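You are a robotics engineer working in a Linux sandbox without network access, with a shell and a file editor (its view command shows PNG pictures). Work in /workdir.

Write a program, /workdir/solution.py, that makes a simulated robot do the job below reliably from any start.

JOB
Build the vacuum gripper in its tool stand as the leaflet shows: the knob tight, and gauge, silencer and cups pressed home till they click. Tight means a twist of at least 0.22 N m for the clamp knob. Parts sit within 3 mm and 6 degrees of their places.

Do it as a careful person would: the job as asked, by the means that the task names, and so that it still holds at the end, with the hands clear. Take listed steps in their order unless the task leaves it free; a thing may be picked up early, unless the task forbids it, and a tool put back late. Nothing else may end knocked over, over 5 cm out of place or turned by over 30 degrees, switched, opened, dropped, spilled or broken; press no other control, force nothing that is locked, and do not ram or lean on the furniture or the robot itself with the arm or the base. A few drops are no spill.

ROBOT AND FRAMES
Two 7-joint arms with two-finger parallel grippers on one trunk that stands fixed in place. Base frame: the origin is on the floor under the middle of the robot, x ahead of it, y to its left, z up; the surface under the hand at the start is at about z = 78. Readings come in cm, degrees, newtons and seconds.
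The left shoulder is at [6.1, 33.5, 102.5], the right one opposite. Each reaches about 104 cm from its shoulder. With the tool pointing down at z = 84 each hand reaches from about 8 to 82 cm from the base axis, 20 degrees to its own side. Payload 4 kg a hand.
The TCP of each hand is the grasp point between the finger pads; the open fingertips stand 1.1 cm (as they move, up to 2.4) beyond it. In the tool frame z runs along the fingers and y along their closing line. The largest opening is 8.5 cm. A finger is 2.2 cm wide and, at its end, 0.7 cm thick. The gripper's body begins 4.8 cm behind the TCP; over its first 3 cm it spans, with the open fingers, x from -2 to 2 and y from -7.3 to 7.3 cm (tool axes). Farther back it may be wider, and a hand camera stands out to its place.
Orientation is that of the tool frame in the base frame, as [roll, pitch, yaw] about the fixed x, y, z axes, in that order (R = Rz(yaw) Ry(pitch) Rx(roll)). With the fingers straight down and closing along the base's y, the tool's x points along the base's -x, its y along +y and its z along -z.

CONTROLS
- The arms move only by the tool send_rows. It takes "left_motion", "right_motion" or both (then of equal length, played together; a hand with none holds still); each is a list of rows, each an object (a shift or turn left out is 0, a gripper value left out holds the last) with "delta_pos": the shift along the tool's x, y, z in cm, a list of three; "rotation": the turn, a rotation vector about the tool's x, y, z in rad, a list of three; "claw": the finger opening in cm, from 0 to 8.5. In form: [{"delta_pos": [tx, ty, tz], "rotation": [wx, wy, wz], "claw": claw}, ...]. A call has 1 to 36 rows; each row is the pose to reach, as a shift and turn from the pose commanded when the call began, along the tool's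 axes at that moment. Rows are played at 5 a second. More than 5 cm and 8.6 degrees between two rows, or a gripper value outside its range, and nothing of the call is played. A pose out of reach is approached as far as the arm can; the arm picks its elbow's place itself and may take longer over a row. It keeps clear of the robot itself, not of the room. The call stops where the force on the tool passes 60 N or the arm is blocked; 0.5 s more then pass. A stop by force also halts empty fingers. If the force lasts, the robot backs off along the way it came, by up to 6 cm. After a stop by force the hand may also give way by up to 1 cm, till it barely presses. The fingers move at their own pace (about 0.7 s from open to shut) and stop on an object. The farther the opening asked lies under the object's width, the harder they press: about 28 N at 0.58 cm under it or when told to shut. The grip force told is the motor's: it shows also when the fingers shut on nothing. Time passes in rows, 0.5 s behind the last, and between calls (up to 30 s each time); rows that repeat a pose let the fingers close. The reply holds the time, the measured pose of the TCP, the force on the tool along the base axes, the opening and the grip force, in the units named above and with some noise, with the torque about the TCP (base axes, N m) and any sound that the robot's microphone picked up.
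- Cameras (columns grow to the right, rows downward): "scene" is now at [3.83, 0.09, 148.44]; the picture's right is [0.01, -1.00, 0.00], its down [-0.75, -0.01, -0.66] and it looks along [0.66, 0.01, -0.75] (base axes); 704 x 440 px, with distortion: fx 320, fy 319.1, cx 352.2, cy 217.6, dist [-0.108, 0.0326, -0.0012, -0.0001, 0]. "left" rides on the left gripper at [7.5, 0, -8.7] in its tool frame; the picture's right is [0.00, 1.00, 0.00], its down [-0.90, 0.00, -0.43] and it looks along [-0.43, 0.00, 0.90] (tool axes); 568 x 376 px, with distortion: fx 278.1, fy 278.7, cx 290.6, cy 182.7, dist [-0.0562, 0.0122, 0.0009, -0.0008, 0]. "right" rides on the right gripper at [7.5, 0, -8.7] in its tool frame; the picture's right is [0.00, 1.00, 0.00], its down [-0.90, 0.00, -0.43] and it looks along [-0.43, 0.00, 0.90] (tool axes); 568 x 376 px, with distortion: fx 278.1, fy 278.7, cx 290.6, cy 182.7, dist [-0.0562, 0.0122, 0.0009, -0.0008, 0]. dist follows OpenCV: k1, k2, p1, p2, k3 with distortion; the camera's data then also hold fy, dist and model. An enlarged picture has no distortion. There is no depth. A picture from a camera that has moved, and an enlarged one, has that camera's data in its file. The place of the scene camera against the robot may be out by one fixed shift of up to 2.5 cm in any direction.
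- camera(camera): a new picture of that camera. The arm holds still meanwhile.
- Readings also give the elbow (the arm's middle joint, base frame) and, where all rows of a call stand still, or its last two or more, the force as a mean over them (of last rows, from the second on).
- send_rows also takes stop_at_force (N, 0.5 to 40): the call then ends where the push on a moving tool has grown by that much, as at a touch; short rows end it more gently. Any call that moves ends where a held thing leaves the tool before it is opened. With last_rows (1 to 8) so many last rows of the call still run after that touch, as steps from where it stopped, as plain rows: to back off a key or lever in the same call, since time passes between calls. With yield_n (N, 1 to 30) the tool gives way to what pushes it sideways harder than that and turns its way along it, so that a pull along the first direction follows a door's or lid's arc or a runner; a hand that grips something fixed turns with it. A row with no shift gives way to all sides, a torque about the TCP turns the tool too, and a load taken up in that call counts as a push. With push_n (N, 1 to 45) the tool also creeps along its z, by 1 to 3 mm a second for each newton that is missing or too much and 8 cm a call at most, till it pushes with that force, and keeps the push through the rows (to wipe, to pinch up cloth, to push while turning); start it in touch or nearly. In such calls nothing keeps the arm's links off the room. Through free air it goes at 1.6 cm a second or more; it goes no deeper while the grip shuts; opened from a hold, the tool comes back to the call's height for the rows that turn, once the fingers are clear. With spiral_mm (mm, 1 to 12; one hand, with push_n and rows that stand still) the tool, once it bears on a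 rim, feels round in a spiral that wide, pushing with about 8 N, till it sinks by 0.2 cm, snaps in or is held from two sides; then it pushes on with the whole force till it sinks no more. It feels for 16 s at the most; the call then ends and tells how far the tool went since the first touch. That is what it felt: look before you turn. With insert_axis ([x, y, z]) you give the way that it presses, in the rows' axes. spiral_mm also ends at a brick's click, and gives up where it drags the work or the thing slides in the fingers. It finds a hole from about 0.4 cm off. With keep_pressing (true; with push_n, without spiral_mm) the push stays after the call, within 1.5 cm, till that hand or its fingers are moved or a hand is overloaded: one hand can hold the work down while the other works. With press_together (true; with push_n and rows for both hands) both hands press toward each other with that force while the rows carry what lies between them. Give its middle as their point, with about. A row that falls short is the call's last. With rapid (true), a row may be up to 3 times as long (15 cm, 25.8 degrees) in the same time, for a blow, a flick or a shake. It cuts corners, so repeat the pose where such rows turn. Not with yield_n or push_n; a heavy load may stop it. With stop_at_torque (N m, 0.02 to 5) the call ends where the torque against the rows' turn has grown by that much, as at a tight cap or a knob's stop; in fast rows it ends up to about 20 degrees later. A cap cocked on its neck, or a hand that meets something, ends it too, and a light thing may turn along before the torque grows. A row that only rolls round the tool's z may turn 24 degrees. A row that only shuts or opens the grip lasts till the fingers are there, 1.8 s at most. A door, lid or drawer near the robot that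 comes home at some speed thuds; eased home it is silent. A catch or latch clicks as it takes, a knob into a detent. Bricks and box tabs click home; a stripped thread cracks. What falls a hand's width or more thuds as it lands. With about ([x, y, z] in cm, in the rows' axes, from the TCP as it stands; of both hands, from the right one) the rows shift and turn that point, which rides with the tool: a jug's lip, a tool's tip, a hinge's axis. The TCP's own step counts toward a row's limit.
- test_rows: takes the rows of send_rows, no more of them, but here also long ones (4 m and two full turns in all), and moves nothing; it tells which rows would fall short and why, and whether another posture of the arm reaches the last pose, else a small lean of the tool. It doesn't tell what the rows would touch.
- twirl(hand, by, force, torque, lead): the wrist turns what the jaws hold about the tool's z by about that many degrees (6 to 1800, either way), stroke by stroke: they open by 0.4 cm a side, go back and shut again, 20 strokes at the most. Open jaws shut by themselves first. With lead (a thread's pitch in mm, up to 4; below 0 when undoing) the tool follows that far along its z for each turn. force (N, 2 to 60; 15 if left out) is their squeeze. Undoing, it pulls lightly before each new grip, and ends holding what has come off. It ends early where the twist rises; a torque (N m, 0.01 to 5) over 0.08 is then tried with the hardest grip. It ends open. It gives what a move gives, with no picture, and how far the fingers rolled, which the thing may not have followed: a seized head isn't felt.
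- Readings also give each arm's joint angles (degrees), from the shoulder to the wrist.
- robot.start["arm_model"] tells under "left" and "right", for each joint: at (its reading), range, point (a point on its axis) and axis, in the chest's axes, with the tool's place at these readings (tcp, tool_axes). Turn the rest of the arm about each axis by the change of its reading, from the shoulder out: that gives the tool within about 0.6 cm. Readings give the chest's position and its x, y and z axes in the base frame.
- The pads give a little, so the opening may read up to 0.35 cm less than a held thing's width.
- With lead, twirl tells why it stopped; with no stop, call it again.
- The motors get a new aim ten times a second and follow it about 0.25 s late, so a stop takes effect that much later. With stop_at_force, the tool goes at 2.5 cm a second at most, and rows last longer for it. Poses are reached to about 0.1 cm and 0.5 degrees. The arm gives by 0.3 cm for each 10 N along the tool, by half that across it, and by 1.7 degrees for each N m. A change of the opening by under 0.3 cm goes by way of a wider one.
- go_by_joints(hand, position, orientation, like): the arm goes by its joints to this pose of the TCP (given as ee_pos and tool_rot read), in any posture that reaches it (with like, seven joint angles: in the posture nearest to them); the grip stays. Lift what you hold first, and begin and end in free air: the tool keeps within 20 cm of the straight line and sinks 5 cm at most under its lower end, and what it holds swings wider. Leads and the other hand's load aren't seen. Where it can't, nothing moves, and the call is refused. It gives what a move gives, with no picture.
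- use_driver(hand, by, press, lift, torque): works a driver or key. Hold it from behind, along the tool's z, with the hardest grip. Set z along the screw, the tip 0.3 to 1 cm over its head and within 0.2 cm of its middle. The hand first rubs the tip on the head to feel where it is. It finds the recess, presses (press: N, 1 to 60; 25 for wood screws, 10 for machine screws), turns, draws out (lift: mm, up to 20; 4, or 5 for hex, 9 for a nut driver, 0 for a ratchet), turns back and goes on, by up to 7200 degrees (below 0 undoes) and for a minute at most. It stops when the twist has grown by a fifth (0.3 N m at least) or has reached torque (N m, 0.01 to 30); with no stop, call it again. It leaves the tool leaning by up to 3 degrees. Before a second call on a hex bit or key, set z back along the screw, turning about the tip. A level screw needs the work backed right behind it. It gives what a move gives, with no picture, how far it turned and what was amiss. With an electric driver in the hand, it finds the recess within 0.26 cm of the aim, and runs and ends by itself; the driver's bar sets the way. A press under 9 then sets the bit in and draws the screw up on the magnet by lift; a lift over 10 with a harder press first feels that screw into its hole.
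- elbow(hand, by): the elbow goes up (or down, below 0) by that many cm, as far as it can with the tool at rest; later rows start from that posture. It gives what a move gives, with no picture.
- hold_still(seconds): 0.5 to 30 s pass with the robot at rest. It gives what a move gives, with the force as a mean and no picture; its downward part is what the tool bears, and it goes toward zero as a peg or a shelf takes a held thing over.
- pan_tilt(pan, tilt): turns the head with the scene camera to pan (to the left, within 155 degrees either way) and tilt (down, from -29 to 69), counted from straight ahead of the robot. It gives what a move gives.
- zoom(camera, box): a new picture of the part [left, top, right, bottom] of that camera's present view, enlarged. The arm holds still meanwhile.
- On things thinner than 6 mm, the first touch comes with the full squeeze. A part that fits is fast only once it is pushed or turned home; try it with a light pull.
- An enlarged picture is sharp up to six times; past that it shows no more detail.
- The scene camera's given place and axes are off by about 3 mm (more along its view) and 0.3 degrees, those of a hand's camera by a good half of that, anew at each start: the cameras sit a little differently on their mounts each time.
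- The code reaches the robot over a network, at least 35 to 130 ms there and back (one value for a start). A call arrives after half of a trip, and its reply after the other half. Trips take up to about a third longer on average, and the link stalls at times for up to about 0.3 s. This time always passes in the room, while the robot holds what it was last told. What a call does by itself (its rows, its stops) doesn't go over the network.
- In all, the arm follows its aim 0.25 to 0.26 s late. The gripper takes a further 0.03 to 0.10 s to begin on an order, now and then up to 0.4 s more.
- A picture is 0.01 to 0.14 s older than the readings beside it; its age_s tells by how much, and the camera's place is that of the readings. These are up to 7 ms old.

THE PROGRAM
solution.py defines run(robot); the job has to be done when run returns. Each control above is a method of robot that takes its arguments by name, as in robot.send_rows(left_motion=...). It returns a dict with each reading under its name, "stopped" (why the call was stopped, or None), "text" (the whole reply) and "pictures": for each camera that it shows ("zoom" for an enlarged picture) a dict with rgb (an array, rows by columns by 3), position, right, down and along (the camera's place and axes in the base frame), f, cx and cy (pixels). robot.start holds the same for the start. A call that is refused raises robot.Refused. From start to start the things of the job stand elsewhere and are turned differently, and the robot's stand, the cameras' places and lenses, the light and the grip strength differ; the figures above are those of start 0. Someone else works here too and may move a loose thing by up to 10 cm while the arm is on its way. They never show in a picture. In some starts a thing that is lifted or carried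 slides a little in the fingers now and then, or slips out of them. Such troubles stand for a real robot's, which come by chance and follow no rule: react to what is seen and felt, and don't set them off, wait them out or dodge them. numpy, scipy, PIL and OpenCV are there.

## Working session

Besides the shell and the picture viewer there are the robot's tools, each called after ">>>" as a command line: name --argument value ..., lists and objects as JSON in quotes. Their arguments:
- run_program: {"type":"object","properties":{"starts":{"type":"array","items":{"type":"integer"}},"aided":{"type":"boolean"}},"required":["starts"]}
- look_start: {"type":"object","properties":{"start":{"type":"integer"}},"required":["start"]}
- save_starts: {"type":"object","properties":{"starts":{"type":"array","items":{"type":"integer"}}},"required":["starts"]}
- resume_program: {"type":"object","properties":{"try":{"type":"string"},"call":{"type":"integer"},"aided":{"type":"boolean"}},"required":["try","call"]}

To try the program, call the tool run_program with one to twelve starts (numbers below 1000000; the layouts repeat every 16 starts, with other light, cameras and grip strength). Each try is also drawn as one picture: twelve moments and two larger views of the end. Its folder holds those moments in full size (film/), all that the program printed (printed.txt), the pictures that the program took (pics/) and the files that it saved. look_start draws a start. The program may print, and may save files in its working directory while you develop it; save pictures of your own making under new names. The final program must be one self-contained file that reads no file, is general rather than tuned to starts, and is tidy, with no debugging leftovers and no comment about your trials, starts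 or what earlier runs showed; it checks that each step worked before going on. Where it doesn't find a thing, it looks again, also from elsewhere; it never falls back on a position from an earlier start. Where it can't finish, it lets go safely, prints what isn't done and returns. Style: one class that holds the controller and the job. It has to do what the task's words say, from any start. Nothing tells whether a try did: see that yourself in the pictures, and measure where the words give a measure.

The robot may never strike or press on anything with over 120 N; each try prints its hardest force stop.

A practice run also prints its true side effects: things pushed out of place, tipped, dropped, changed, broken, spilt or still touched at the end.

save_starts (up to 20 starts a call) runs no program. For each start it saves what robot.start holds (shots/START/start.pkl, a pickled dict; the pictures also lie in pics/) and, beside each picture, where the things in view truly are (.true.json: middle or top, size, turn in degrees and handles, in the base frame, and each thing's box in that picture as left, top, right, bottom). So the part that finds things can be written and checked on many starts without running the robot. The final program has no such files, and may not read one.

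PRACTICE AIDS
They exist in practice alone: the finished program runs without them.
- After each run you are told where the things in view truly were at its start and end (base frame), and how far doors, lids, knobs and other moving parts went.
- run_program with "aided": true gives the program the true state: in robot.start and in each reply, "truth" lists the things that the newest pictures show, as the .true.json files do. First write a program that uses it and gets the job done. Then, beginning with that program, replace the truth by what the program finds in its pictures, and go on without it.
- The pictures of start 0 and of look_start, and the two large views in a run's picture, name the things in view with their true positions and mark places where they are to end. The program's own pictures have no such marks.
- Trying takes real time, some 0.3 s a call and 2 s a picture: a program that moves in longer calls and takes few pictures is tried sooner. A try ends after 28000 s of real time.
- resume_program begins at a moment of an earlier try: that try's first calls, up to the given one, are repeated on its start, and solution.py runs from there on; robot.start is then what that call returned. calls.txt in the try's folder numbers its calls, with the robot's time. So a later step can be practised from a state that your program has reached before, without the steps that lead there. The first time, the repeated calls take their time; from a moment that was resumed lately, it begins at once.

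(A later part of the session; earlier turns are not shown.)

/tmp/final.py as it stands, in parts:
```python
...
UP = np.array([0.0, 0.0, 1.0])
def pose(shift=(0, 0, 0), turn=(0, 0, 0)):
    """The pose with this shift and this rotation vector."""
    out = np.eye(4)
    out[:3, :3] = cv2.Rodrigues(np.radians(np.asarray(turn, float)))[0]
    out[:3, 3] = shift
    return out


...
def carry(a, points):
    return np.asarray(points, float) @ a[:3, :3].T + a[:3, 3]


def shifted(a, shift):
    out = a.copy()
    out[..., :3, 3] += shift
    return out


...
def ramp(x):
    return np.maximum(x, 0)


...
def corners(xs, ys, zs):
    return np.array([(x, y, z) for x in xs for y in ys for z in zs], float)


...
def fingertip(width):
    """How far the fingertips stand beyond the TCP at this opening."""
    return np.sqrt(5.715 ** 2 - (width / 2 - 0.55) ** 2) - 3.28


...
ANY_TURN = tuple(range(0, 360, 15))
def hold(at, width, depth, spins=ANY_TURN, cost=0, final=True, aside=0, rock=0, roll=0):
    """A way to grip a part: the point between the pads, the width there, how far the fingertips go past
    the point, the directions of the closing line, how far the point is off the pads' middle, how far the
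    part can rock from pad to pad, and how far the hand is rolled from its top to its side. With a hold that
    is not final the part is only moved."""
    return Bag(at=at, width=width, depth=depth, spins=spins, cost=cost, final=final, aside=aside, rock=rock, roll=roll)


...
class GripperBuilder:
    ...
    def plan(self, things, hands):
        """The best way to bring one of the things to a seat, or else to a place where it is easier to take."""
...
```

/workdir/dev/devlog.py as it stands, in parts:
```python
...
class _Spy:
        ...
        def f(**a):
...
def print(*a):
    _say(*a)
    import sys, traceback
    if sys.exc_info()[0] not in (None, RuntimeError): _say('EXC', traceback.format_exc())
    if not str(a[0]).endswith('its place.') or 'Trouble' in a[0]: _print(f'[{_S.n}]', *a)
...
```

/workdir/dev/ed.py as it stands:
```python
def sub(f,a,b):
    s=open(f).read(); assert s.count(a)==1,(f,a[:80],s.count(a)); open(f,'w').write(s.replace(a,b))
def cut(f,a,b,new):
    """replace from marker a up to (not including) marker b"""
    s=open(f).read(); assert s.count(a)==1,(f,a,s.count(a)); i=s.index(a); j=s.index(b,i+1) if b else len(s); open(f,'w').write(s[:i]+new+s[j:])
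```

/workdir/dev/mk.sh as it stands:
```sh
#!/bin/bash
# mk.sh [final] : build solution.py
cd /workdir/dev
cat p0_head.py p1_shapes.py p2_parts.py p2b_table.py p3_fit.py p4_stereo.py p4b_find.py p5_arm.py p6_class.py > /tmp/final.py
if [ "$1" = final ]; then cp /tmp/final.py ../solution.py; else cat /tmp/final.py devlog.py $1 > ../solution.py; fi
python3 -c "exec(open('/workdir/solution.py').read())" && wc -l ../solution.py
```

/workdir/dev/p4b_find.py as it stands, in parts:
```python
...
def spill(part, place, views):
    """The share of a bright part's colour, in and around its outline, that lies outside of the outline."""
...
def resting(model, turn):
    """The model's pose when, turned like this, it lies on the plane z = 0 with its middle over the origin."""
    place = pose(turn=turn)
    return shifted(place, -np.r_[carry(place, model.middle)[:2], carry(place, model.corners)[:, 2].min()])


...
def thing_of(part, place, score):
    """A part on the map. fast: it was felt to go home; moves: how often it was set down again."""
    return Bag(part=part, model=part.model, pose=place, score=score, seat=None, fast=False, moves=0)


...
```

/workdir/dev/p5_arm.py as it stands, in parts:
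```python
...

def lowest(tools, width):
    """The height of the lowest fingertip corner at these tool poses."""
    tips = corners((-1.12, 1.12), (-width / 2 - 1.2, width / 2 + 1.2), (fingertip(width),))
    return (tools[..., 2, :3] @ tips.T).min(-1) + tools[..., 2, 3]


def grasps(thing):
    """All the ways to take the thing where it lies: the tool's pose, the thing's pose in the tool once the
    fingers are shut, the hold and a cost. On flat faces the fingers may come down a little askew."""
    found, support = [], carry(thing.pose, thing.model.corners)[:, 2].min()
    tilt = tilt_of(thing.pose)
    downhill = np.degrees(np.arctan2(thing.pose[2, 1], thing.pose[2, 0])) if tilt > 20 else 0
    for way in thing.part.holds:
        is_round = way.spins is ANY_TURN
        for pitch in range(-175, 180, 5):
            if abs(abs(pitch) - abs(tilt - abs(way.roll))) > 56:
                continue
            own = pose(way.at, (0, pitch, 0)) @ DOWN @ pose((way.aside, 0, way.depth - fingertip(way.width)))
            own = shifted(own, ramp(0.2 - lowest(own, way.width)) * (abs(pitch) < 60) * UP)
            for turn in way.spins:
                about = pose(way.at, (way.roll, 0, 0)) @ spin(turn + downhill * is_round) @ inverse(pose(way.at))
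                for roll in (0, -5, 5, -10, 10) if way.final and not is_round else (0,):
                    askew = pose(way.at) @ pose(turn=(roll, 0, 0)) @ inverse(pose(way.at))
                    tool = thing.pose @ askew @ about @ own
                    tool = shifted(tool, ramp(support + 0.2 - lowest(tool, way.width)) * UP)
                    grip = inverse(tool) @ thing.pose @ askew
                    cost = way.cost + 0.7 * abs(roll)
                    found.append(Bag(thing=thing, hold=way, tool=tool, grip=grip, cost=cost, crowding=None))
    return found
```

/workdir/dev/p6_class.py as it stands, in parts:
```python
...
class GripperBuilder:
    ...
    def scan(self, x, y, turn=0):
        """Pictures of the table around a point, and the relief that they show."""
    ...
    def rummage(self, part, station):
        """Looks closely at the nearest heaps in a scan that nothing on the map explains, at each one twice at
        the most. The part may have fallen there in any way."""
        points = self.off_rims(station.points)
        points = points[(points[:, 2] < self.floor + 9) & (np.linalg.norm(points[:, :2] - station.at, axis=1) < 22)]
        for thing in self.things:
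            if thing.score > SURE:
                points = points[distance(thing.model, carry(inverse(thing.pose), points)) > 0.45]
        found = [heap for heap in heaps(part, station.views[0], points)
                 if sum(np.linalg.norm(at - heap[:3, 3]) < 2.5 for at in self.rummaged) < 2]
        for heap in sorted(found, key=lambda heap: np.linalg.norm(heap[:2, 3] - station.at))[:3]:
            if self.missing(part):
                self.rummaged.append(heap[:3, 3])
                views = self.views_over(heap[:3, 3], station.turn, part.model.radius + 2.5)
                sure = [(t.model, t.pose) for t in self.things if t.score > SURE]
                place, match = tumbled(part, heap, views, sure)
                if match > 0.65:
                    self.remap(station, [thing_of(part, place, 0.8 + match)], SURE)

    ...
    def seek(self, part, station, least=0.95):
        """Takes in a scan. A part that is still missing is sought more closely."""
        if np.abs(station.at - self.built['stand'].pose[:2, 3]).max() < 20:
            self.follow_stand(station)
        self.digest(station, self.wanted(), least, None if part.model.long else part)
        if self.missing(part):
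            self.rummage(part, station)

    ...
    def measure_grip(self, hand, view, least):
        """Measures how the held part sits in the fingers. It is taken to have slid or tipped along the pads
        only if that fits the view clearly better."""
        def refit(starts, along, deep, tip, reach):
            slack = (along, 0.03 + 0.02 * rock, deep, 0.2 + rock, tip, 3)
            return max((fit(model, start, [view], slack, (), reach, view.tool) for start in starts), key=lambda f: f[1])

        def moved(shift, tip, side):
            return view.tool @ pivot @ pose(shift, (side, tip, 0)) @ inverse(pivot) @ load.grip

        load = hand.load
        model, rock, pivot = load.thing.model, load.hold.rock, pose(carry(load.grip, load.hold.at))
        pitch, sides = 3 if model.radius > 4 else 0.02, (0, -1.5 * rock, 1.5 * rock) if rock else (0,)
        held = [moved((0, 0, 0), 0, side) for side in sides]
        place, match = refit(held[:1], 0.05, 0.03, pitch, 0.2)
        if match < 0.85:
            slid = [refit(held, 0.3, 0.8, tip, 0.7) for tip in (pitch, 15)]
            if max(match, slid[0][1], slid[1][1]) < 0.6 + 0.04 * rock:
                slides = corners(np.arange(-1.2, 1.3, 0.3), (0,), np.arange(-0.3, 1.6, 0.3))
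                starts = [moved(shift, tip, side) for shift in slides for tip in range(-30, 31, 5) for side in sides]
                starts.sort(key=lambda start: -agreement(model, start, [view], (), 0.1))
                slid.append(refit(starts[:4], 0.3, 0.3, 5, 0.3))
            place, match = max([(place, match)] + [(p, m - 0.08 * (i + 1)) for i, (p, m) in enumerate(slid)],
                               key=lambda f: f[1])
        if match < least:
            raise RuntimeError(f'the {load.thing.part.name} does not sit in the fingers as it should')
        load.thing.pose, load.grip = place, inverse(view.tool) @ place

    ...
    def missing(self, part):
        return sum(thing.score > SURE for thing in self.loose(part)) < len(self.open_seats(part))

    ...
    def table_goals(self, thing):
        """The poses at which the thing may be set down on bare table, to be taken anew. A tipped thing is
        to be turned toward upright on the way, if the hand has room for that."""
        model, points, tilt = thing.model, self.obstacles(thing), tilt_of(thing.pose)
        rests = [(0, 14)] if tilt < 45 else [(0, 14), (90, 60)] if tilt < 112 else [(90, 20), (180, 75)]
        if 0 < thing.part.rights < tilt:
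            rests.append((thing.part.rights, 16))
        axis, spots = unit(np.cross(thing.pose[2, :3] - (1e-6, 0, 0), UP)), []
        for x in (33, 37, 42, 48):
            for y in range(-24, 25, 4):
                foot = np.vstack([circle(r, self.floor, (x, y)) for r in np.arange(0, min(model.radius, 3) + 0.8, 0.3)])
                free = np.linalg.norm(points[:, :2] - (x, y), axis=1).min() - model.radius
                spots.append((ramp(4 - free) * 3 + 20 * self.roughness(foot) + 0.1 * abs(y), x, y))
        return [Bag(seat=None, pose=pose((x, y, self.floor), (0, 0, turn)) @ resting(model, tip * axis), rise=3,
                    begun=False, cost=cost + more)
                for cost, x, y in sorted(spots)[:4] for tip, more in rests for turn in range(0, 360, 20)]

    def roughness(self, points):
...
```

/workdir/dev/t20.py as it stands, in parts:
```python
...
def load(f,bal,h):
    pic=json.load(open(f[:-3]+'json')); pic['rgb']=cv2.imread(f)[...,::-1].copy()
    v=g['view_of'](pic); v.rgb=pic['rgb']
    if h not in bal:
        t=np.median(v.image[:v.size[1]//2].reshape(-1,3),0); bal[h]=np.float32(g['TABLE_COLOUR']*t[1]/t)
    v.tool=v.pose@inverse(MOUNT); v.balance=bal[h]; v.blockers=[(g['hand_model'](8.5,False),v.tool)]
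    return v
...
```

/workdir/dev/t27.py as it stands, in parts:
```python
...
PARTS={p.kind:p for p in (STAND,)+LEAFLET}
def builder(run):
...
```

View /tmp/s.png

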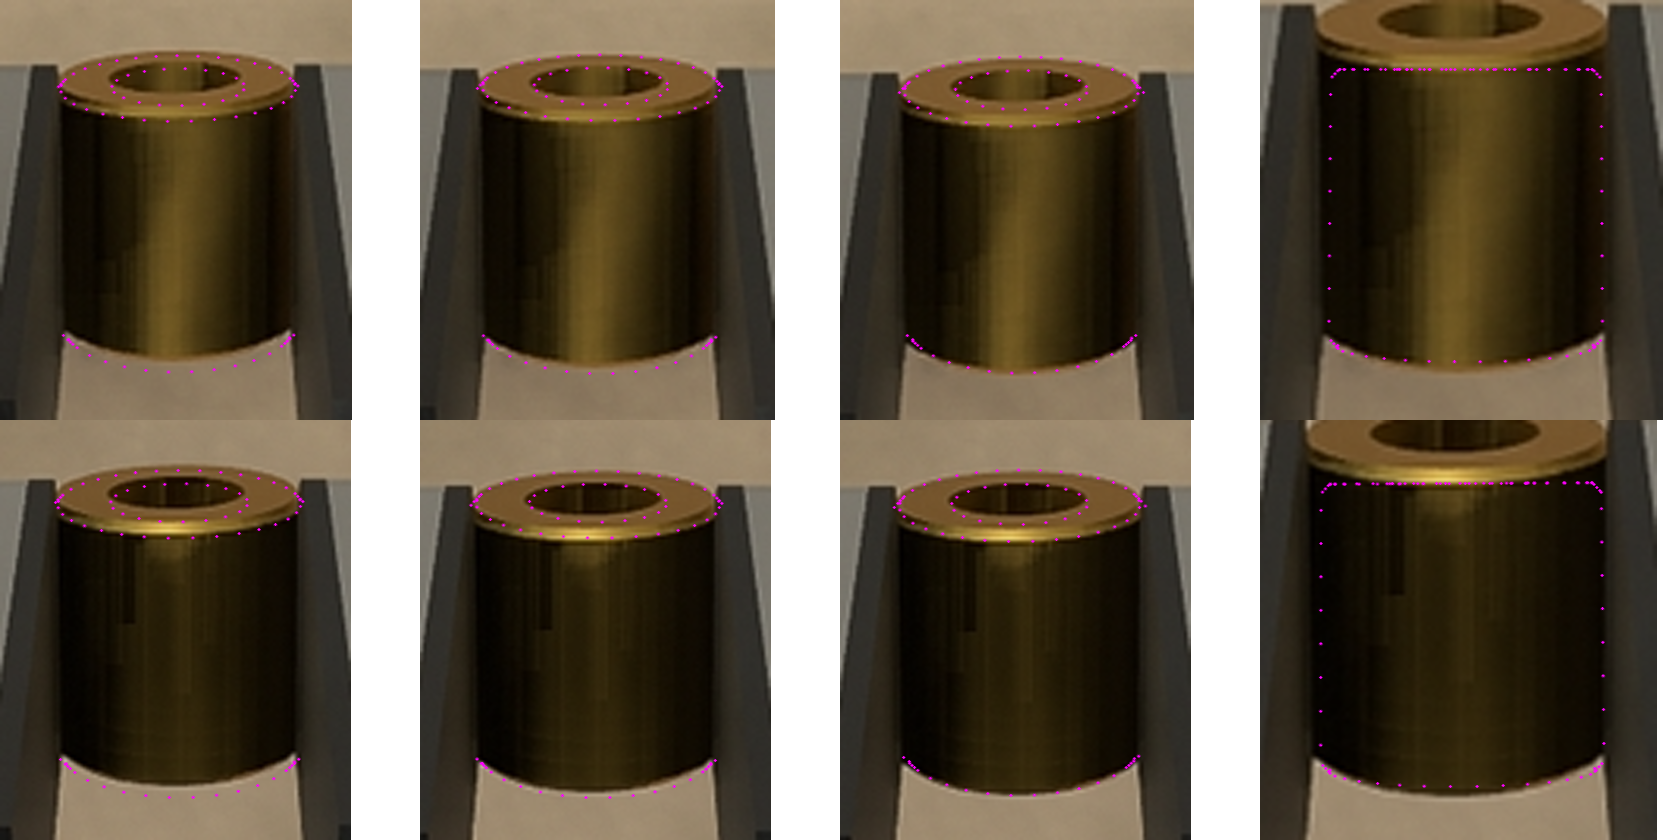

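```bash
cd /workdir/dev; cat > e11.py <<'E'
from ed import *
cut('p5_arm.py','def lowest(tools, width):','def grasps(thing):','''def raised(tool, width, level):
    """The tool pose, moved along its pads as far as it takes to keep the fingertips above the level."""
    tips = carry(tool, corners((-1.12, 1.12), (-width / 2 - 1.2, width / 2 + 1.2), (fingertip(width),)))
    up = UP - tool[2, 1] * tool[:3, 1]
    return shifted(tool, ramp(level + 0.2 - tips[:, 2].min()) * up / max(up[2], 0.3))


''')
sub('p5_arm.py',"own = shifted(own, ramp(0.2 - lowest(own, way.width)) * (abs(pitch) < 60) * UP)","own = raised(own, way.width, 0) if abs(pitch) < 60 else own")
sub('p5_arm.py','''                    tool = thing.pose @ askew @ about @ own
                    tool = shifted(tool, ramp(support + 0.2 - lowest(tool, way.width)) * UP)
''','''                    tool = raised(thing.pose @ askew @ about @ own, way.width, support)
''')
sub('p5_arm.py',"cost = way.cost + 0.7 * abs(roll)","cost = way.cost + 0.7 * abs(roll) + 40 * abs(tool[2, 1]) * is_round")
sub('p6_class.py','''        """Takes in a scan. A part that is still missing is sought more closely."""''','''        """Takes in a scan. A part that is still missing is sought more closely if it may have fallen, or if
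        plain looking has not found it."""''')
sub('p6_class.py','''        if self.missing(part):
            self.rummage(part, station)''','''        if self.missing(part) and (least < 0.8 or any(lost is part for lost, _ in self.losses)):
            self.rummage(part, station)''')
sub('p6_class.py','''            place, match = max([(place, match)] + [(p, m - 0.08 * (i + 1)) for i, (p, m) in enumerate(slid)],
                               key=lambda f: f[1])
''','''            place, match = max([(p, m - 0.08 * i) for i, (p, m) in enumerate([(place, match), *slid])],
                               key=lambda f: f[1] - 0.4 * spill(load.thing.part, f[0], [view]))
''')
sub('p6_class.py','''        to be turned toward upright on the way, if the hand has room for that."""''','''        to be turned toward upright on the way, if the hand has room for that, or else laid so that it cannot
        roll to the table's near edge."""''')
sub('p6_class.py','''        return [Bag(seat=None, pose=pose((x, y, self.floor), (0, 0, turn)) @ resting(model, tip * axis), rise=3,
                    begun=False, cost=cost + more)
                for cost, x, y in sorted(spots)[:4] for tip, more in rests for turn in range(0, 360, 20)]
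''','''        places = [(cost + more, pose((x, y, self.floor), (0, 0, turn)) @ resting(model, tip * axis))
                  for cost, x, y in sorted(spots)[:4] for tip, more in rests for turn in range(0, 360, 20)]
        return [Bag(seat=None, pose=place, rise=3, begun=False, cost=cost + 8 * abs(place[1, 2]))
                for cost, place in places]
''')
E
python3 e11.py; grep -n "lowest" p*.py t27.py t31.py; ./mk.sh; cat t27.py; cat t31.py
```

```text
p6_class.py:154:        """The lowest way to the goal that leaves room all round; None if the arm cannot follow it."""
1926 ../solution.py
"""offline planner on cached surveys: whole sequence"""
import os; os.environ['OMP_NUM_THREADS']='1'
from lv import *
import time
g=final(); globals().update(g)
np.set_printoptions(suppress=True,precision=1)
PARTS={p.kind:p for p in (STAND,)+LEAFLET}
def builder(run):
    d=pickle.load(open(f'cache/{run}.pkl','rb')); st=pickle.load(open('../runs/'+run+'/log.pkl','rb'))[0]
    b=GripperBuilder(Bag(start=st)); b.roughness=lambda p:0; b.floor=d['floor']; b.clutter=d['clutter']; b.trays=trays_among(b.clutter[:,:3],b.floor)
    b.things=[thing_of(PARTS[k],p,s) for k,p,s in d['things'] if s>0.95]
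    for t in b.things:
        if t.part is STAND: b.built['stand']=t; t.seat=True
        elif tilt_of(t.pose)<3: t.pose=upright(t.pose,b.floor+0.4*any(off_rim(y,t.pose[None,:3,3])[0]<0 for y in b.trays))
    for h in b.hands: h.parked=True
    return b
def step(b,p,things=None):
    o=b.plan(things or b.loose(p),b.hands)
    for h in b.hands: h.parked=h is not o.hand
    th=o.take.thing; lean=lambda T: round(angle(T[:3,2],-UP))
    th.pose=o.goal.pose
    if o.goal.seat: th.fast=True; th.pose=b.seat_pose(o.goal.seat); th.seat=o.goal.seat; o.goal.seat.thing=th; b.built[p.kind]=th
    else: th.moves+=1
    return f"{p.kind[:3]}{o.hand.name[0].upper()}{o.cost:.0f}/{lean(o.take.tool)}"+('' if o.goal.seat else '*')+(f'h{[h is o.take.hold for h in p.holds].index(True)}' if o.take.hold.cost>3.5 else '')
def one(run):
    b=builder(run); out=[]; t0=time.time(); worst=0
    for p in LEAFLET:
        while b.open_seats(p):
            t=time.time()
            try: out.append(step(b,p))
            except Exception as e: out.append('FAIL '+p.kind); return run,out
            worst=max(worst,time.time()-t)
    return run,out+[f'{time.time()-t0:.0f}s {worst:.1f}']
if __name__=='__main__':
    from multiprocessing import Pool
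    with Pool(2) as p:
        for n,o in p.imap(one,[f[6:-4] for f in sorted(glob.glob('cache/*.pkl'))]): print(int(n[9:])%16,*o,flush=True)
from t27 import *
ims=[]; R={}
for d,kind,at in pickle.load(open('lying.pkl','rb')):
    r=R.setdefault(d['run'],RV(g,d['run'])); vs=[r.view(n) for n in d['calls']][::-1]
    for v in vs: v.free=free_pixels(v)
    s=Bag(at=np.array(d['at']),views=vs,points=d['points'],trays=d['trays']); p=PARTS[kind]; t0=time.time()
    F=sorted(sightings(chart_of(s,d['floor']),p,0.5,True),key=lambda t:-t.score); print(d['run'],kind,at,f'{time.time()-t0:.1f}s')
    for i,t in enumerate([t for t in F if np.linalg.norm(carry(t.pose,p.model.middle)[:2]-at)<3][:2]):
        c=carry(t.pose,p.model.middle); print('   ',c,f"t{tilt_of(t.pose):.0f} score {t.score:.2f} m{agreement(p.model,t.pose,vs):.2f} col {colour_share(p.model,t.pose,vs,p.model.coats):.2f} spill {spill(p,t.pose,vs):.2f}")
        v=vs[0]; im=cv2.resize(v.rgb,None,fx=6,fy=6,interpolation=cv2.INTER_CUBIC)
        for q in project(v,carry(t.pose,visible_edges(p.model,t.pose,v,[])[:,:3])): cv2.circle(im,tuple(int(a) for a in q*6+2.5),1,(255,0,255),-1)
        q=(project(v,c)*6).astype(int); ims.append(im[max(q[1]-150,0):q[1]+150,max(q[0]-150,0):q[0]+150]) if i==0 else 0
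    print('    others',[round(t.score,2) for t in F if np.linalg.norm(carry(t.pose,p.model.middle)[:2]-at)>=3][:4])
sheet(ims,'/tmp/a.png',4,300)
```

```bash
cd /workdir/dev; time python3 t27.py 2>&1 | cut -c1-260; cat > t57.py <<'E'
from t27 import *
# grips of lying parts: y offset and depth of the hold point
b=builder('030_start201') if os.path.exists('cache/030_start201.pkl') else builder(sorted(glob.glob('cache/*.pkl'))[0][6:-4])
for kind,turn in (('sleeve',(0,90,0)),('silencer',(0,90,0)),('cup',(0,80,0)),('gauge',(0,65,0)),('knob',(0,90,0))):
    p=PARTS[kind]
    for at in ((83.4,1.1),(36,0)):
      out=[]
      for yaw in range(0,360,45):
        t=thing_of(p,pose((*at,b.floor),(0,0,yaw))@resting(p.model,turn),1.5); b.things=[x for x in b.things if x.seat]+[t]
        b.clutter=b.clutter[:0]; b.trays=[]
        if kind in('sleeve','cup'):
            s=b.built['stand'].pose
            for k,z,a in(('black',4.6,45),('orange',4.6,135)): b.built[k]=thing_of(PARTS[k],s@pose((0,0,z),(0,0,a)),9)
        else:
            s=b.built['stand'].pose
            b.built['flange']=thing_of(PARTS['flange'],s@pose((0,0,.8)),9); b.built['block']=thing_of(PARTS['block'],s@pose((0,0,2.2)),9)
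        try:
            o=b.plan([t],b.hands); h=carry(o.take.grip,o.take.hold.at)
            out.append(f"c{o.cost:.0f}{'' if o.goal.seat else '*'} y{h[1]:.2f} d{fingertip(o.take.hold.width)-h[2]:.2f} r{np.degrees(np.arcsin(o.take.tool[2,1])):.0f}")
        except Exception as e: out.append('FAIL')
      print(kind,at,' | '.join(out),flush=True)
E
time python3 t57.py
```

```text
Still running in the background as job /tmp/bash_jobs.1000/3fa642d6cdcd (pid 10244).
```

```bash
cat /tmp/bash_jobs.1000/3fa642d6cdcd/stdout /tmp/bash_jobs.1000/3fa642d6cdcd/stderr
```

```text
5 flaL3/0 bloL0/0 blaL8/5 oraL4/0 knoR25/5* knoR0/0 gauR4/0 silR4/0 sleR3/0 sleR3/0 sleR3/0 sleR5/5 cupR1/0 cupR1/0 cupR4/10 cupR9/0h1 50s 13.4
9 flaL19/10 bloL7/5 blaL7/0 oraL14/10 knoR36/20* knoL3/0 gauR13/10 FAIL silencer
14 flaL5/0 bloL0/0 blaL3/0 oraL4/0 knoL4/0 gauR7/0 silL6/0 sleL3/0 sleL3/0 sleR12/0 sleL46/5h2 cupL0/0 cupR4/0 cupR7/15 cupL10/0h1 183s 50.3
1 flaL3/0 bloL8/0h1 blaL4/0 oraL4/0 knoL1/0 gauR7/0 silR3/0 sleR3/0 sleR3/0 sleR4/5 sleR16/10h1 cupR0/0 cupR0/0 cupR1/0 cupR8/10 66s 13.8
12 flaL3/0 bloL1/0 blaL12/11 oraL17/11 knoL0/0 gauR11/10 silR13/20 sleR4/0 sleR13/10h2 sleR18/15h1 sleL34/25h1 cupR4/5 cupR9/15 cupL10/15 cupL15/10h1 91s 28.6
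0 flaL9/10 bloL6/0h1 blaL4/0 oraL5/0 knoR33/15* knoR1/0 gauR5/5 silR5/0 sleR3/0 sleR3/0 sleR11/10h3 sleR16/15h3 cupR0/0 cupR0/0 cupR9/10h1 cupR12/15 76s 19.7
2 flaL3/0 bloL0/0 blaL13/11 oraL20/14 knoL0/0 gauL9/5 silL14/20 sleL5/0 sleR6/0 sleL9/5 sleR17/10h3 cupR0/0 cupL3/0 cupL5/10 cupL9/10 44s 10.4
3 flaL10/15 bloL2/0 blaL3/0 oraL29/0*h4 oraL4/0 knoL1/0 gauR8/5 silR3/0 sleR3/0 sleR3/0 sleR3/0 sleR23/10h1 cupR0/0 cupR5/5 cupR7/0h1 cupR9/15 65s 13.8
4 flaL12/15 bloL3/5 blaL5/0 oraL25/18 knoR5/0 gauR4/0 silR7/5 sleR3/0 sleR3/0 sleR16/10h1 sleR22/5h2 cupR0/0 cupR0/0 cupR3/10 cupR10/15 71s 17.6
6 flaL3/0 bloL9/0h3 blaL7/0 oraL9/5 knoL24/5* knoL0/0 gauR8/5 silR4/0 sleR3/0 sleR3/0 sleR4/5 sleR14/10h3 cupR1/0 cupR3/0 cupR3/5 cupR9/15 50s 11.9
7 flaL7/10 bloL3/0 blaL4/0 oraL30/0*h4 oraL4/0 knoL1/0 gauR14/5 silR11/15 sleR3/0 sleR3/0 sleR4/5 sleR9/15 cupR0/0 cupR0/0 cupR1/0 cupR6/10 53s 12.2
10 flaL4/0 bloL5/0h2 blaL3/0 oraL4/0 knoL1/0 gauR11/10 silR9/15 sleR3/0 sleR6/5 sleR19/15h1 sleR24/25h2 cupR1/0 cupR3/10 cupL6/5 cupR10/15 49s 12.8
6 flaL3/0 bloL9/0h3 blaL5/0 oraL6/5 knoL23/5* knoL0/0 gauR8/5 silR11/0 sleR3/0 sleR3/0 sleR4/5 sleR22/10h3 cupR1/0 cupR2/0 cupR2/5 cupR10/20 47s 12.7
7 flaL7/10 bloL4/0 blaL3/0 oraL17/0 knoL1/0 gauR8/5 silL14/15 sleR6/0 sleR3/0 sleR4/5 sleR9/15 cupR0/0 cupR0/0 cupR1/0 cupR8/15 38s 8.4
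8 flaL3/0 bloL0/0 blaL3/0 oraL4/0 knoL24/10* knoL0/0 gauR7/0 silR4/0 sleR3/0 sleR3/0 sleR4/0 sleR18/10h1 cupR0/0 cupR0/0 cupR3/10 cupR8/0h1 41s 10.3
10 flaL4/0 bloL2/0 blaL4/0 oraL4/0 knoL1/0 gauR11/10 silR10/15 sleR3/0 sleR7/5 sleR21/15h1 sleR26/25h2 cupR1/0 cupR3/10 cupL6/5 cupR12/20 46s 12.5
9 flaL13/10 bloL8/0h1 blaL16/11 oraL16/11 knoL37/25* knoL1/0 gauR11/10 FAIL silencer
11 flaL3/0 bloL0/0 blaL3/0 oraL15/0 knoL28/15* knoL0/0 gauR7/0 silR4/0 sleR3/0 sleR3/0 sleR3/0 sleR41/10h3 cupR0/0 cupR1/0 cupR7/0h1 cupR10/5h1 89s 40.4
13 flaL9/5 bloL0/0 blaL3/0 oraL4/0 knoL0/0 FAIL gauge
14 flaL6/0 bloL0/0 blaL3/0 oraL4/0 knoL3/0 gauR7/0 silL6/0 sleL3/0 sleL6/0 sleR17/10 sleL48/0h2 cupL0/0 cupR4/0 cupR9/15 cupL10/0h1 160s 38.7
sleeve (83.4, 1.1) c83* y0.00 d0.30 r-0 | c86* y0.00 d0.26 r0 | c41 y-0.00 d-0.45 r-15 | c32 y-0.00 d-0.03 r0 | c30 y-0.00 d-0.03 r0 | c32 y0.00 d-0.03 r0 | c42 y0.00 d-0.45 r15 | c84* y-0.00 d0.30 r0
sleeve (36, 0) c29 y-0.00 d-0.07 r0 | c29 y0.00 d-0.07 r0 | c32 y0.00 d-0.03 r0 | c30 y-0.00 d-0.03 r0 | c43 y0.00 d-0.47 r15 | c30 y0.00 d-0.03 r0 | c32 y0.00 d-0.03 r0 | c29 y0.00 d-0.07 r0
silencer (83.4, 1.1) c84* y0.00 d0.34 r-0 | c87* y0.00 d0.33 r0 | c41 y-0.00 d0.03 r-15 | c31 y0.00 d0.34 r-0 | c30 y-0.00 d0.34 r-0 | c29 y-0.00 d0.34 r-0 | c42 y0.00 d0.03 r15 | c84* y0.00 d0.34 r0
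silencer (36, 0) c29 y0.00 d0.40 r0 | c29 y0.00 d0.40 r0 | c33 y0.00 d0.34 r0 | c30 y0.00 d0.36 r0 | c44 y0.00 d-0.04 r15 | c30 y-0.00 d0.36 r0 | c33 y-0.00 d0.36 r0 | c29 y0.00 d0.45 r0
cup (83.4, 1.1) c82* y0.00 d1.01 r-0 | c84* y-0.00 d1.01 r0 | c38 y0.00 d0.49 r-15 | c25 y0.00 d1.01 r-0 | c25 y0.00 d1.01 r-0 | c24 y-0.00 d1.01 r-0 | c49 y0.00 d-0.15 r29 | c83* y0.00 d1.01 r0
cup (36, 0) c25 y-0.00 d1.02 r0 | c25 y0.00 d1.02 r0 | c26 y-0.00 d1.03 r0 | c25 y-0.00 d1.01 r0 | c38 y0.00 d0.40 r15 | c25 y0.00 d1.01 r0 | c26 y-0.00 d1.03 r0 | c25 y-0.00 d1.01 r0
gauge (83.4, 1.1) c78* y0.00 d0.70 r0 | c75 y-0.00 d-0.38 r40 | c39 y0.00 d-0.05 r-27 | c19 y0.00 d0.70 r-0 | c19 y-0.00 d0.70 r-0 | c34 y0.00 d0.70 r-0 | c42 y-0.00 d-0.03 r27 | c75 y-0.00 d-1.21 r-52
gauge (36, 0) c19 y0.00 d0.70 r0 | c19 y0.00 d0.70 r0 | c26 y0.00 d0.70 r-0 | c29 y0.00 d0.70 r-0 | c25 y0.00 d0.70 r0 | c18 y0.00 d0.70 r0 | c19 y-0.00 d0.70 r0 | c19 y0.00 d0.70 r0
knob (83.4, 1.1) c83* y0.00 d0.60 r-0 | c86* y-0.00 d0.60 r0 | c62* y0.00 d0.12 r-15 | c52* y-0.00 d0.44 r-0 | c52* y0.00 d0.45 r0 | c52* y-0.00 d0.44 r-0 | c62* y-0.00 d0.12 r15 | c84* y-0.00 d0.60 r0
knob (36, 0) c50* y0.00 d0.45 r0 | c50* y0.00 d0.46 r0 | c54* y0.00 d0.45 r0 | c51* y-0.00 d0.44 r0 | c65* y-0.00 d0.14 r15 | c51* y0.00 d0.44 r0 | c54* y0.00 d0.45 r0 | c50* y0.00 d0.46 r0

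real	11m23.:00s
user	20m56.960s
sys	0m3.784s

real	1m8.410s
user	1m7.534s
sys	0m0.623s
```

```bash
cd /workdir/dev; cat > e12.py <<'E'
from ed import *
sub('p5_arm.py',"""                    cost = way.cost + 0.7 * abs(roll) + 40 * abs(tool[2, 1]) * is_round
""","""                    bite = carry(thing.pose, way.at)[2] - carry(tool, tips)[:, 2].min()
                    cost = way.cost + 0.7 * abs(roll) + 200 * ramp(min(way.depth, 0.4) - bite) * is_round
""")
sub('p5_arm.py',"        is_round = way.spins is ANY_TURN\n","        is_round, tips = way.spins is ANY_TURN, corners((-1.12, 1.12), (0,), (fingertip(way.width),))\n")
sub('p5_arm.py','''the hold and a cost. On flat faces the fingers may come down a little askew."""''','''the hold and a cost. On flat faces the fingers may come down a little askew; on round
    ones they have to get well past the thickest part."""''')
E
python3 e12.py; ./mk.sh; time python3 t57.py
```

```text
1928 ../solution.py
sleeve (83.4, 1.1) c83* y0.00 d0.30 r-0 | c86* y0.00 d0.26 r0 | c48 y0.00 d-0.35 r-15 | c32 y-0.00 d-0.03 r0 | c30 y-0.00 d-0.03 r0 | c32 y0.00 d-0.03 r0 | c49 y-0.00 d-0.35 r15 | c84* y-0.00 d0.30 r0
sleeve (36, 0) c29 y-0.00 d-0.07 r0 | c29 y0.00 d-0.07 r0 | c32 y0.00 d-0.03 r0 | c30 y-0.00 d-0.03 r0 | c50 y0.00 d-0.34 r15 | c30 y0.00 d-0.03 r0 | c32 y0.00 d-0.03 r0 | c29 y0.00 d-0.07 r0
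silencer (83.4, 1.1) c84* y0.00 d0.34 r-0 | c87* y0.00 d0.33 r0 | c87 y-0.00 d0.03 r-15 | c31 y0.00 d0.34 r-0 | c30 y-0.00 d0.34 r-0 | c29 y-0.00 d0.34 r-0 | c88 y0.00 d0.03 r15 | c84* y0.00 d0.34 r0
silencer (36, 0) c29 y0.00 d0.40 r0 | c29 y0.00 d0.40 r0 | c33 y0.00 d0.34 r0 | c30 y0.00 d0.36 r0 | c70* y0.00 d0.65 r0 | c30 y-0.00 d0.36 r0 | c33 y-0.00 d0.36 r0 | c29 y0.00 d0.45 r0
cup (83.4, 1.1) c80* y-0.00 d0.41 r15 | c81* y-0.00 d0.40 r15 | c27 y0.00 d0.49 r-15 | c25 y0.00 d1.01 r-0 | c25 y0.00 d1.01 r-0 | c24 y-0.00 d1.01 r-0 | c82* y0.00 d0.40 r-15 | c80* y-0.00 d0.41 r-15
cup (36, 0) c25 y-0.00 d1.02 r0 | c25 y0.00 d1.02 r0 | c26 y-0.00 d1.03 r0 | c25 y-0.00 d1.01 r0 | c27 y0.00 d0.40 r15 | c25 y0.00 d1.01 r0 | c26 y-0.00 d1.03 r0 | c25 y-0.00 d1.01 r0
gauge (83.4, 1.1) c78* y0.00 d0.70 r0 | c78* y0.00 d0.70 r0 | c49 y0.00 d-0.05 r-27 | c19 y0.00 d0.70 r-0 | c19 y-0.00 d0.70 r-0 | c34 y0.00 d0.70 r-0 | c52 y-0.00 d-0.03 r27 | c78* y0.00 d0.70 r0
gauge (36, 0) c19 y0.00 d0.70 r0 | c19 y0.00 d0.70 r0 | c26 y0.00 d0.47 r14 | c26 y-0.00 d0.43 r-14 | c20 y0.00 d0.57 r14 | c18 y0.00 d0.70 r0 | c19 y-0.00 d0.70 r0 | c19 y0.00 d0.70 r0
knob (83.4, 1.1) c82* y-0.00 d0.42 r15 | c82* y0.00 d0.42 r15 | c51* y0.00 d0.12 r-15 | c50* y0.00 d0.11 r15 | c51* y0.00 d0.11 r-15 | c50* y0.00 d0.11 r-15 | c52* y-0.00 d0.12 r15 | c81* y0.00 d0.42 r-15
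knob (36, 0) c50* y0.00 d0.45 r0 | c50* y-0.00 d0.12 r15 | c54* y0.00 d0.45 r0 | c51* y-0.00 d0.15 r15 | c54* y-0.00 d0.14 r15 | c51* y-0.00 d0.15 r-15 | c54* y0.00 d0.45 r0 | c50* y-0.00 d0.12 r-15
real	1m19.007s
user	1m16.828s
sys	0m0.497s
```

```bash
cd /workdir/dev; cat > e13.py <<'E'
from ed import *
sub('p5_arm.py',"""                    bite = carry(thing.pose, way.at)[2] - carry(tool, tips)[:, 2].min()
                    cost = way.cost + 0.7 * abs(roll) + 200 * ramp(min(way.depth, 0.4) - bite) * is_round
""","""                    cost = way.cost + 0.7 * abs(roll)
                    if is_round and 45 < tilt < 135:
                        bite = carry(thing.pose, way.at)[2] - carry(tool, tips)[:, 2].min()
                        cost += 200 * ramp(0.4 - bite) + 25 * abs(tool[2, 1])
""")
sub('p5_arm.py','''On flat faces the fingers may come down a little askew; on round
    ones they have to get well past the thickest part."""''','''On flat faces the fingers may come down a little askew. On a
    round thing that lies on its side they should close level, and well below its thickest part."""''')
E
python3 e13.py; ./mk.sh; time python3 t57.py; awk 'length>120' p*.py
```

```text
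1930 ../solution.py
sleeve (83.4, 1.1) c83* y0.00 d0.30 r-0 | c86* y0.00 d0.26 r0 | c89 y-0.00 d-0.45 r-15 | c32 y-0.00 d-0.03 r0 | c30 y-0.00 d-0.03 r0 | c32 y0.00 d-0.03 r0 | c89 y0.00 d-0.45 r15 | c84* y-0.00 d0.30 r0
sleeve (36, 0) c29 y-0.00 d-0.07 r0 | c29 y0.00 d-0.07 r0 | c32 y0.00 d-0.03 r0 | c30 y-0.00 d-0.03 r0 | c70* y0.00 d0.60 r-0 | c30 y0.00 d-0.03 r0 | c32 y0.00 d-0.03 r0 | c29 y0.00 d-0.07 r0
silencer (83.4, 1.1) c84* y0.00 d0.34 r-0 | c87* y0.00 d0.33 r0 | c94 y-0.00 d0.03 r-15 | c31 y0.00 d0.34 r-0 | c30 y-0.00 d0.34 r-0 | c29 y-0.00 d0.34 r-0 | c94 y0.00 d0.03 r15 | c84* y0.00 d0.34 r0
silencer (36, 0) c29 y0.00 d0.40 r0 | c29 y0.00 d0.40 r0 | c33 y0.00 d0.34 r0 | c30 y0.00 d0.36 r0 | c70* y0.00 d0.65 r0 | c30 y-0.00 d0.36 r0 | c33 y-0.00 d0.36 r0 | c29 y0.00 d0.45 r0
cup (83.4, 1.1) c82* y0.00 d1.01 r-0 | c84* y-0.00 d1.01 r0 | c34 y0.00 d0.49 r-15 | c25 y0.00 d1.01 r-0 | c25 y0.00 d1.01 r-0 | c24 y-0.00 d1.01 r-0 | c88* y0.00 d0.40 r-15 | c83* y0.00 d1.01 r0
cup (36, 0) c25 y-0.00 d1.02 r0 | c25 y0.00 d1.02 r0 | c26 y-0.00 d1.03 r0 | c25 y-0.00 d1.01 r0 | c34 y0.00 d0.40 r15 | c25 y0.00 d1.01 r0 | c26 y-0.00 d1.03 r0 | c25 y-0.00 d1.01 r0
gauge (83.4, 1.1) c78* y0.00 d0.70 r0 | c78* y0.00 d0.70 r0 | c60 y0.00 d-0.05 r-27 | c19 y0.00 d0.70 r-0 | c19 y-0.00 d0.70 r-0 | c34 y0.00 d0.70 r-0 | c63 y-0.00 d-0.03 r27 | c78* y0.00 d0.70 r0
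gauge (36, 0) c19 y0.00 d0.70 r0 | c19 y0.00 d0.70 r0 | c26 y0.00 d0.70 r-0 | c29 y0.00 d0.70 r-0 | c25 y0.00 d0.70 r0 | c18 y0.00 d0.70 r0 | c19 y-0.00 d0.70 r0 | c19 y0.00 d0.70 r0
knob (83.4, 1.1) c83* y0.00 d0.60 r-0 | c86* y-0.00 d0.60 r0 | c58* y0.00 d0.12 r-15 | c52* y-0.00 d0.44 r-0 | c52* y0.00 d0.45 r0 | c52* y-0.00 d0.44 r-0 | c58* y-0.00 d0.12 r15 | c84* y-0.00 d0.60 r0
knob (36, 0) c50* y0.00 d0.45 r0 | c50* y0.00 d0.46 r0 | c54* y0.00 d0.45 r0 | c51* y-0.00 d0.44 r0 | c61* y-0.00 d0.14 r15 | c51* y0.00 d0.44 r0 | c54* y0.00 d0.45 r0 | c50* y0.00 d0.46 r0
real	1m17.509s
user	1m16.397s
sys	0m0.586s
```

```bash
cd /workdir/dev; cat > e14.py <<'E'
from ed import *
sub('p6_class.py',"""cost=cost + 8 * abs(place[1, 2]))
""","""cost=cost + 8 * (np.hypot(*place[:2, 2]) - place[0, 2]))
""")
sub('p6_class.py','''or else laid so that it cannot
        roll to the table's near edge."""''','''or else laid with its top away
        from the robot: so it is handy, and cannot roll to the table's near edge."""''')
E
python3 e14.py; ./mk.sh; awk 'length>120' p*.py; cat > t58.py <<'E'
from t27 import *
b=builder(sorted(glob.glob('cache/*.pkl'))[0][6:-4])
s=b.built['stand'].pose
for k,z,a in(('black',4.6,45),('orange',4.6,135),('flange',.8,0),('block',2.2,0)): b.built[k]=thing_of(PARTS[k],s@pose((0,0,z),(0,0,a)),9)
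for kind,turn in (('sleeve',(0,90,0)),('silencer',(0,90,0)),('knob',(0,180,0)),('cup',(0,180,0))):
    p=PARTS[kind]
    for at,yaw in (((83.4,1.1),0),((83.4,1.1),90),((36,0),180),((50,20),170)):
        t=thing_of(p,pose((*at,b.floor),(0,0,yaw))@resting(p.model,turn),1.5); b.things=[x for x in b.things if x.seat]+[t]
        b.clutter=b.clutter[:0]; b.trays=[]; out=[]
        for i in range(5):
            o=b.plan([t],b.hands); t.pose=o.goal.pose; t.moves+=1
            out.append(f"c{o.cost:.0f}{'' if o.goal.seat else '*'} {t.pose[:2,3]} top{t.pose[:3,2]}")
            if o.goal.seat: break
        print(kind,at,yaw,' | '.join(out),flush=True)
E
time python3 t58.py
```

```text
1930 ../solution.py
sleeve (83.4, 1.1) 0 c83* [47.2 -0.3] top[0.9 0.3 0. ] | c30 [66.5  2.6] top[0. 0. 1.]
sleeve (83.4, 1.1) 90 c89 [56.3  2.7] top[0. 0. 1.]
sleeve (36, 0) 180 c70* [47.1  0. ] top[1. 0. 0.] | c32 [66.5  2.6] top[0. 0. 1.]
sleeve (50, 20) 170 c34 [66.3 -7.6] top[0. 0. 1.]
silencer (83.4, 1.1) 0 c84* [46.  -0.7] top[0.9 0.3 0. ] | c30 [61.2 -8.1] top[0. 0. 1.]
silencer (83.4, 1.1) 90 c94 [61.2 -8.1] top[0. 0. 1.]
silencer (36, 0) 180 c70* [30.9  0. ] top[1. 0. 0.] | c29 [61.2 -8.1] top[0. 0. 1.]
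silencer (50, 20) 170 c34 [61.2 -8.1] top[0. 0. 1.]
knob (83.4, 1.1) 0 c96* [42. -0.] top[ 0.  0. -1.] | c73* [47.1 -0.3] top[0.9 0.3 0. ] | c80* [37. -0.] top[0. 0. 1.] | c3 [61.3 -2.5] top[0. 0. 1.]
knob (83.4, 1.1) 90 c61* [32.3 -0.6] top[0.8 0.6 0. ] | c65* [48.  0.] top[0. 0. 1.] | c3 [61.3 -2.5] top[0. 0. 1.]
knob (36, 0) 180 c67* [32.3 -0.6] top[0.8 0.6 0. ] | c65* [48.  0.] top[0. 0. 1.] | c3 [61.3 -2.5] top[0. 0. 1.]
knob (50, 20) 170 c63* [32.1  0.3] top[ 0.9 -0.3  0. ] | c65* [48.  0.] top[0. 0. 1.] | c3 [61.3 -2.5] top[0. 0. 1.]
cup (83.4, 1.1) 0 c96* [48. -0.] top[ 0.  0. -1.] | c73* [47.  -0.9] top[0.8 0.6 0. ] | c29 [56.1 -7.5] top[0. 0. 1.]
cup (83.4, 1.1) 90 c67* [32.  -0.9] top[0.8 0.6 0. ] | c29 [66.5  2.6] top[0. 0. 1.]
cup (36, 0) 180 c73* [32.  -0.9] top[0.8 0.6 0. ] | c29 [66.5  2.6] top[0. 0. 1.]
cup (50, 20) 170 c63* [41.   0.9] top[ 0.8 -0.6  0. ] | c29 [66.3 -7.6] top[0. 0. 1.]
real	0m33.786s
user	0m32.652s
sys	0m0.552s
```

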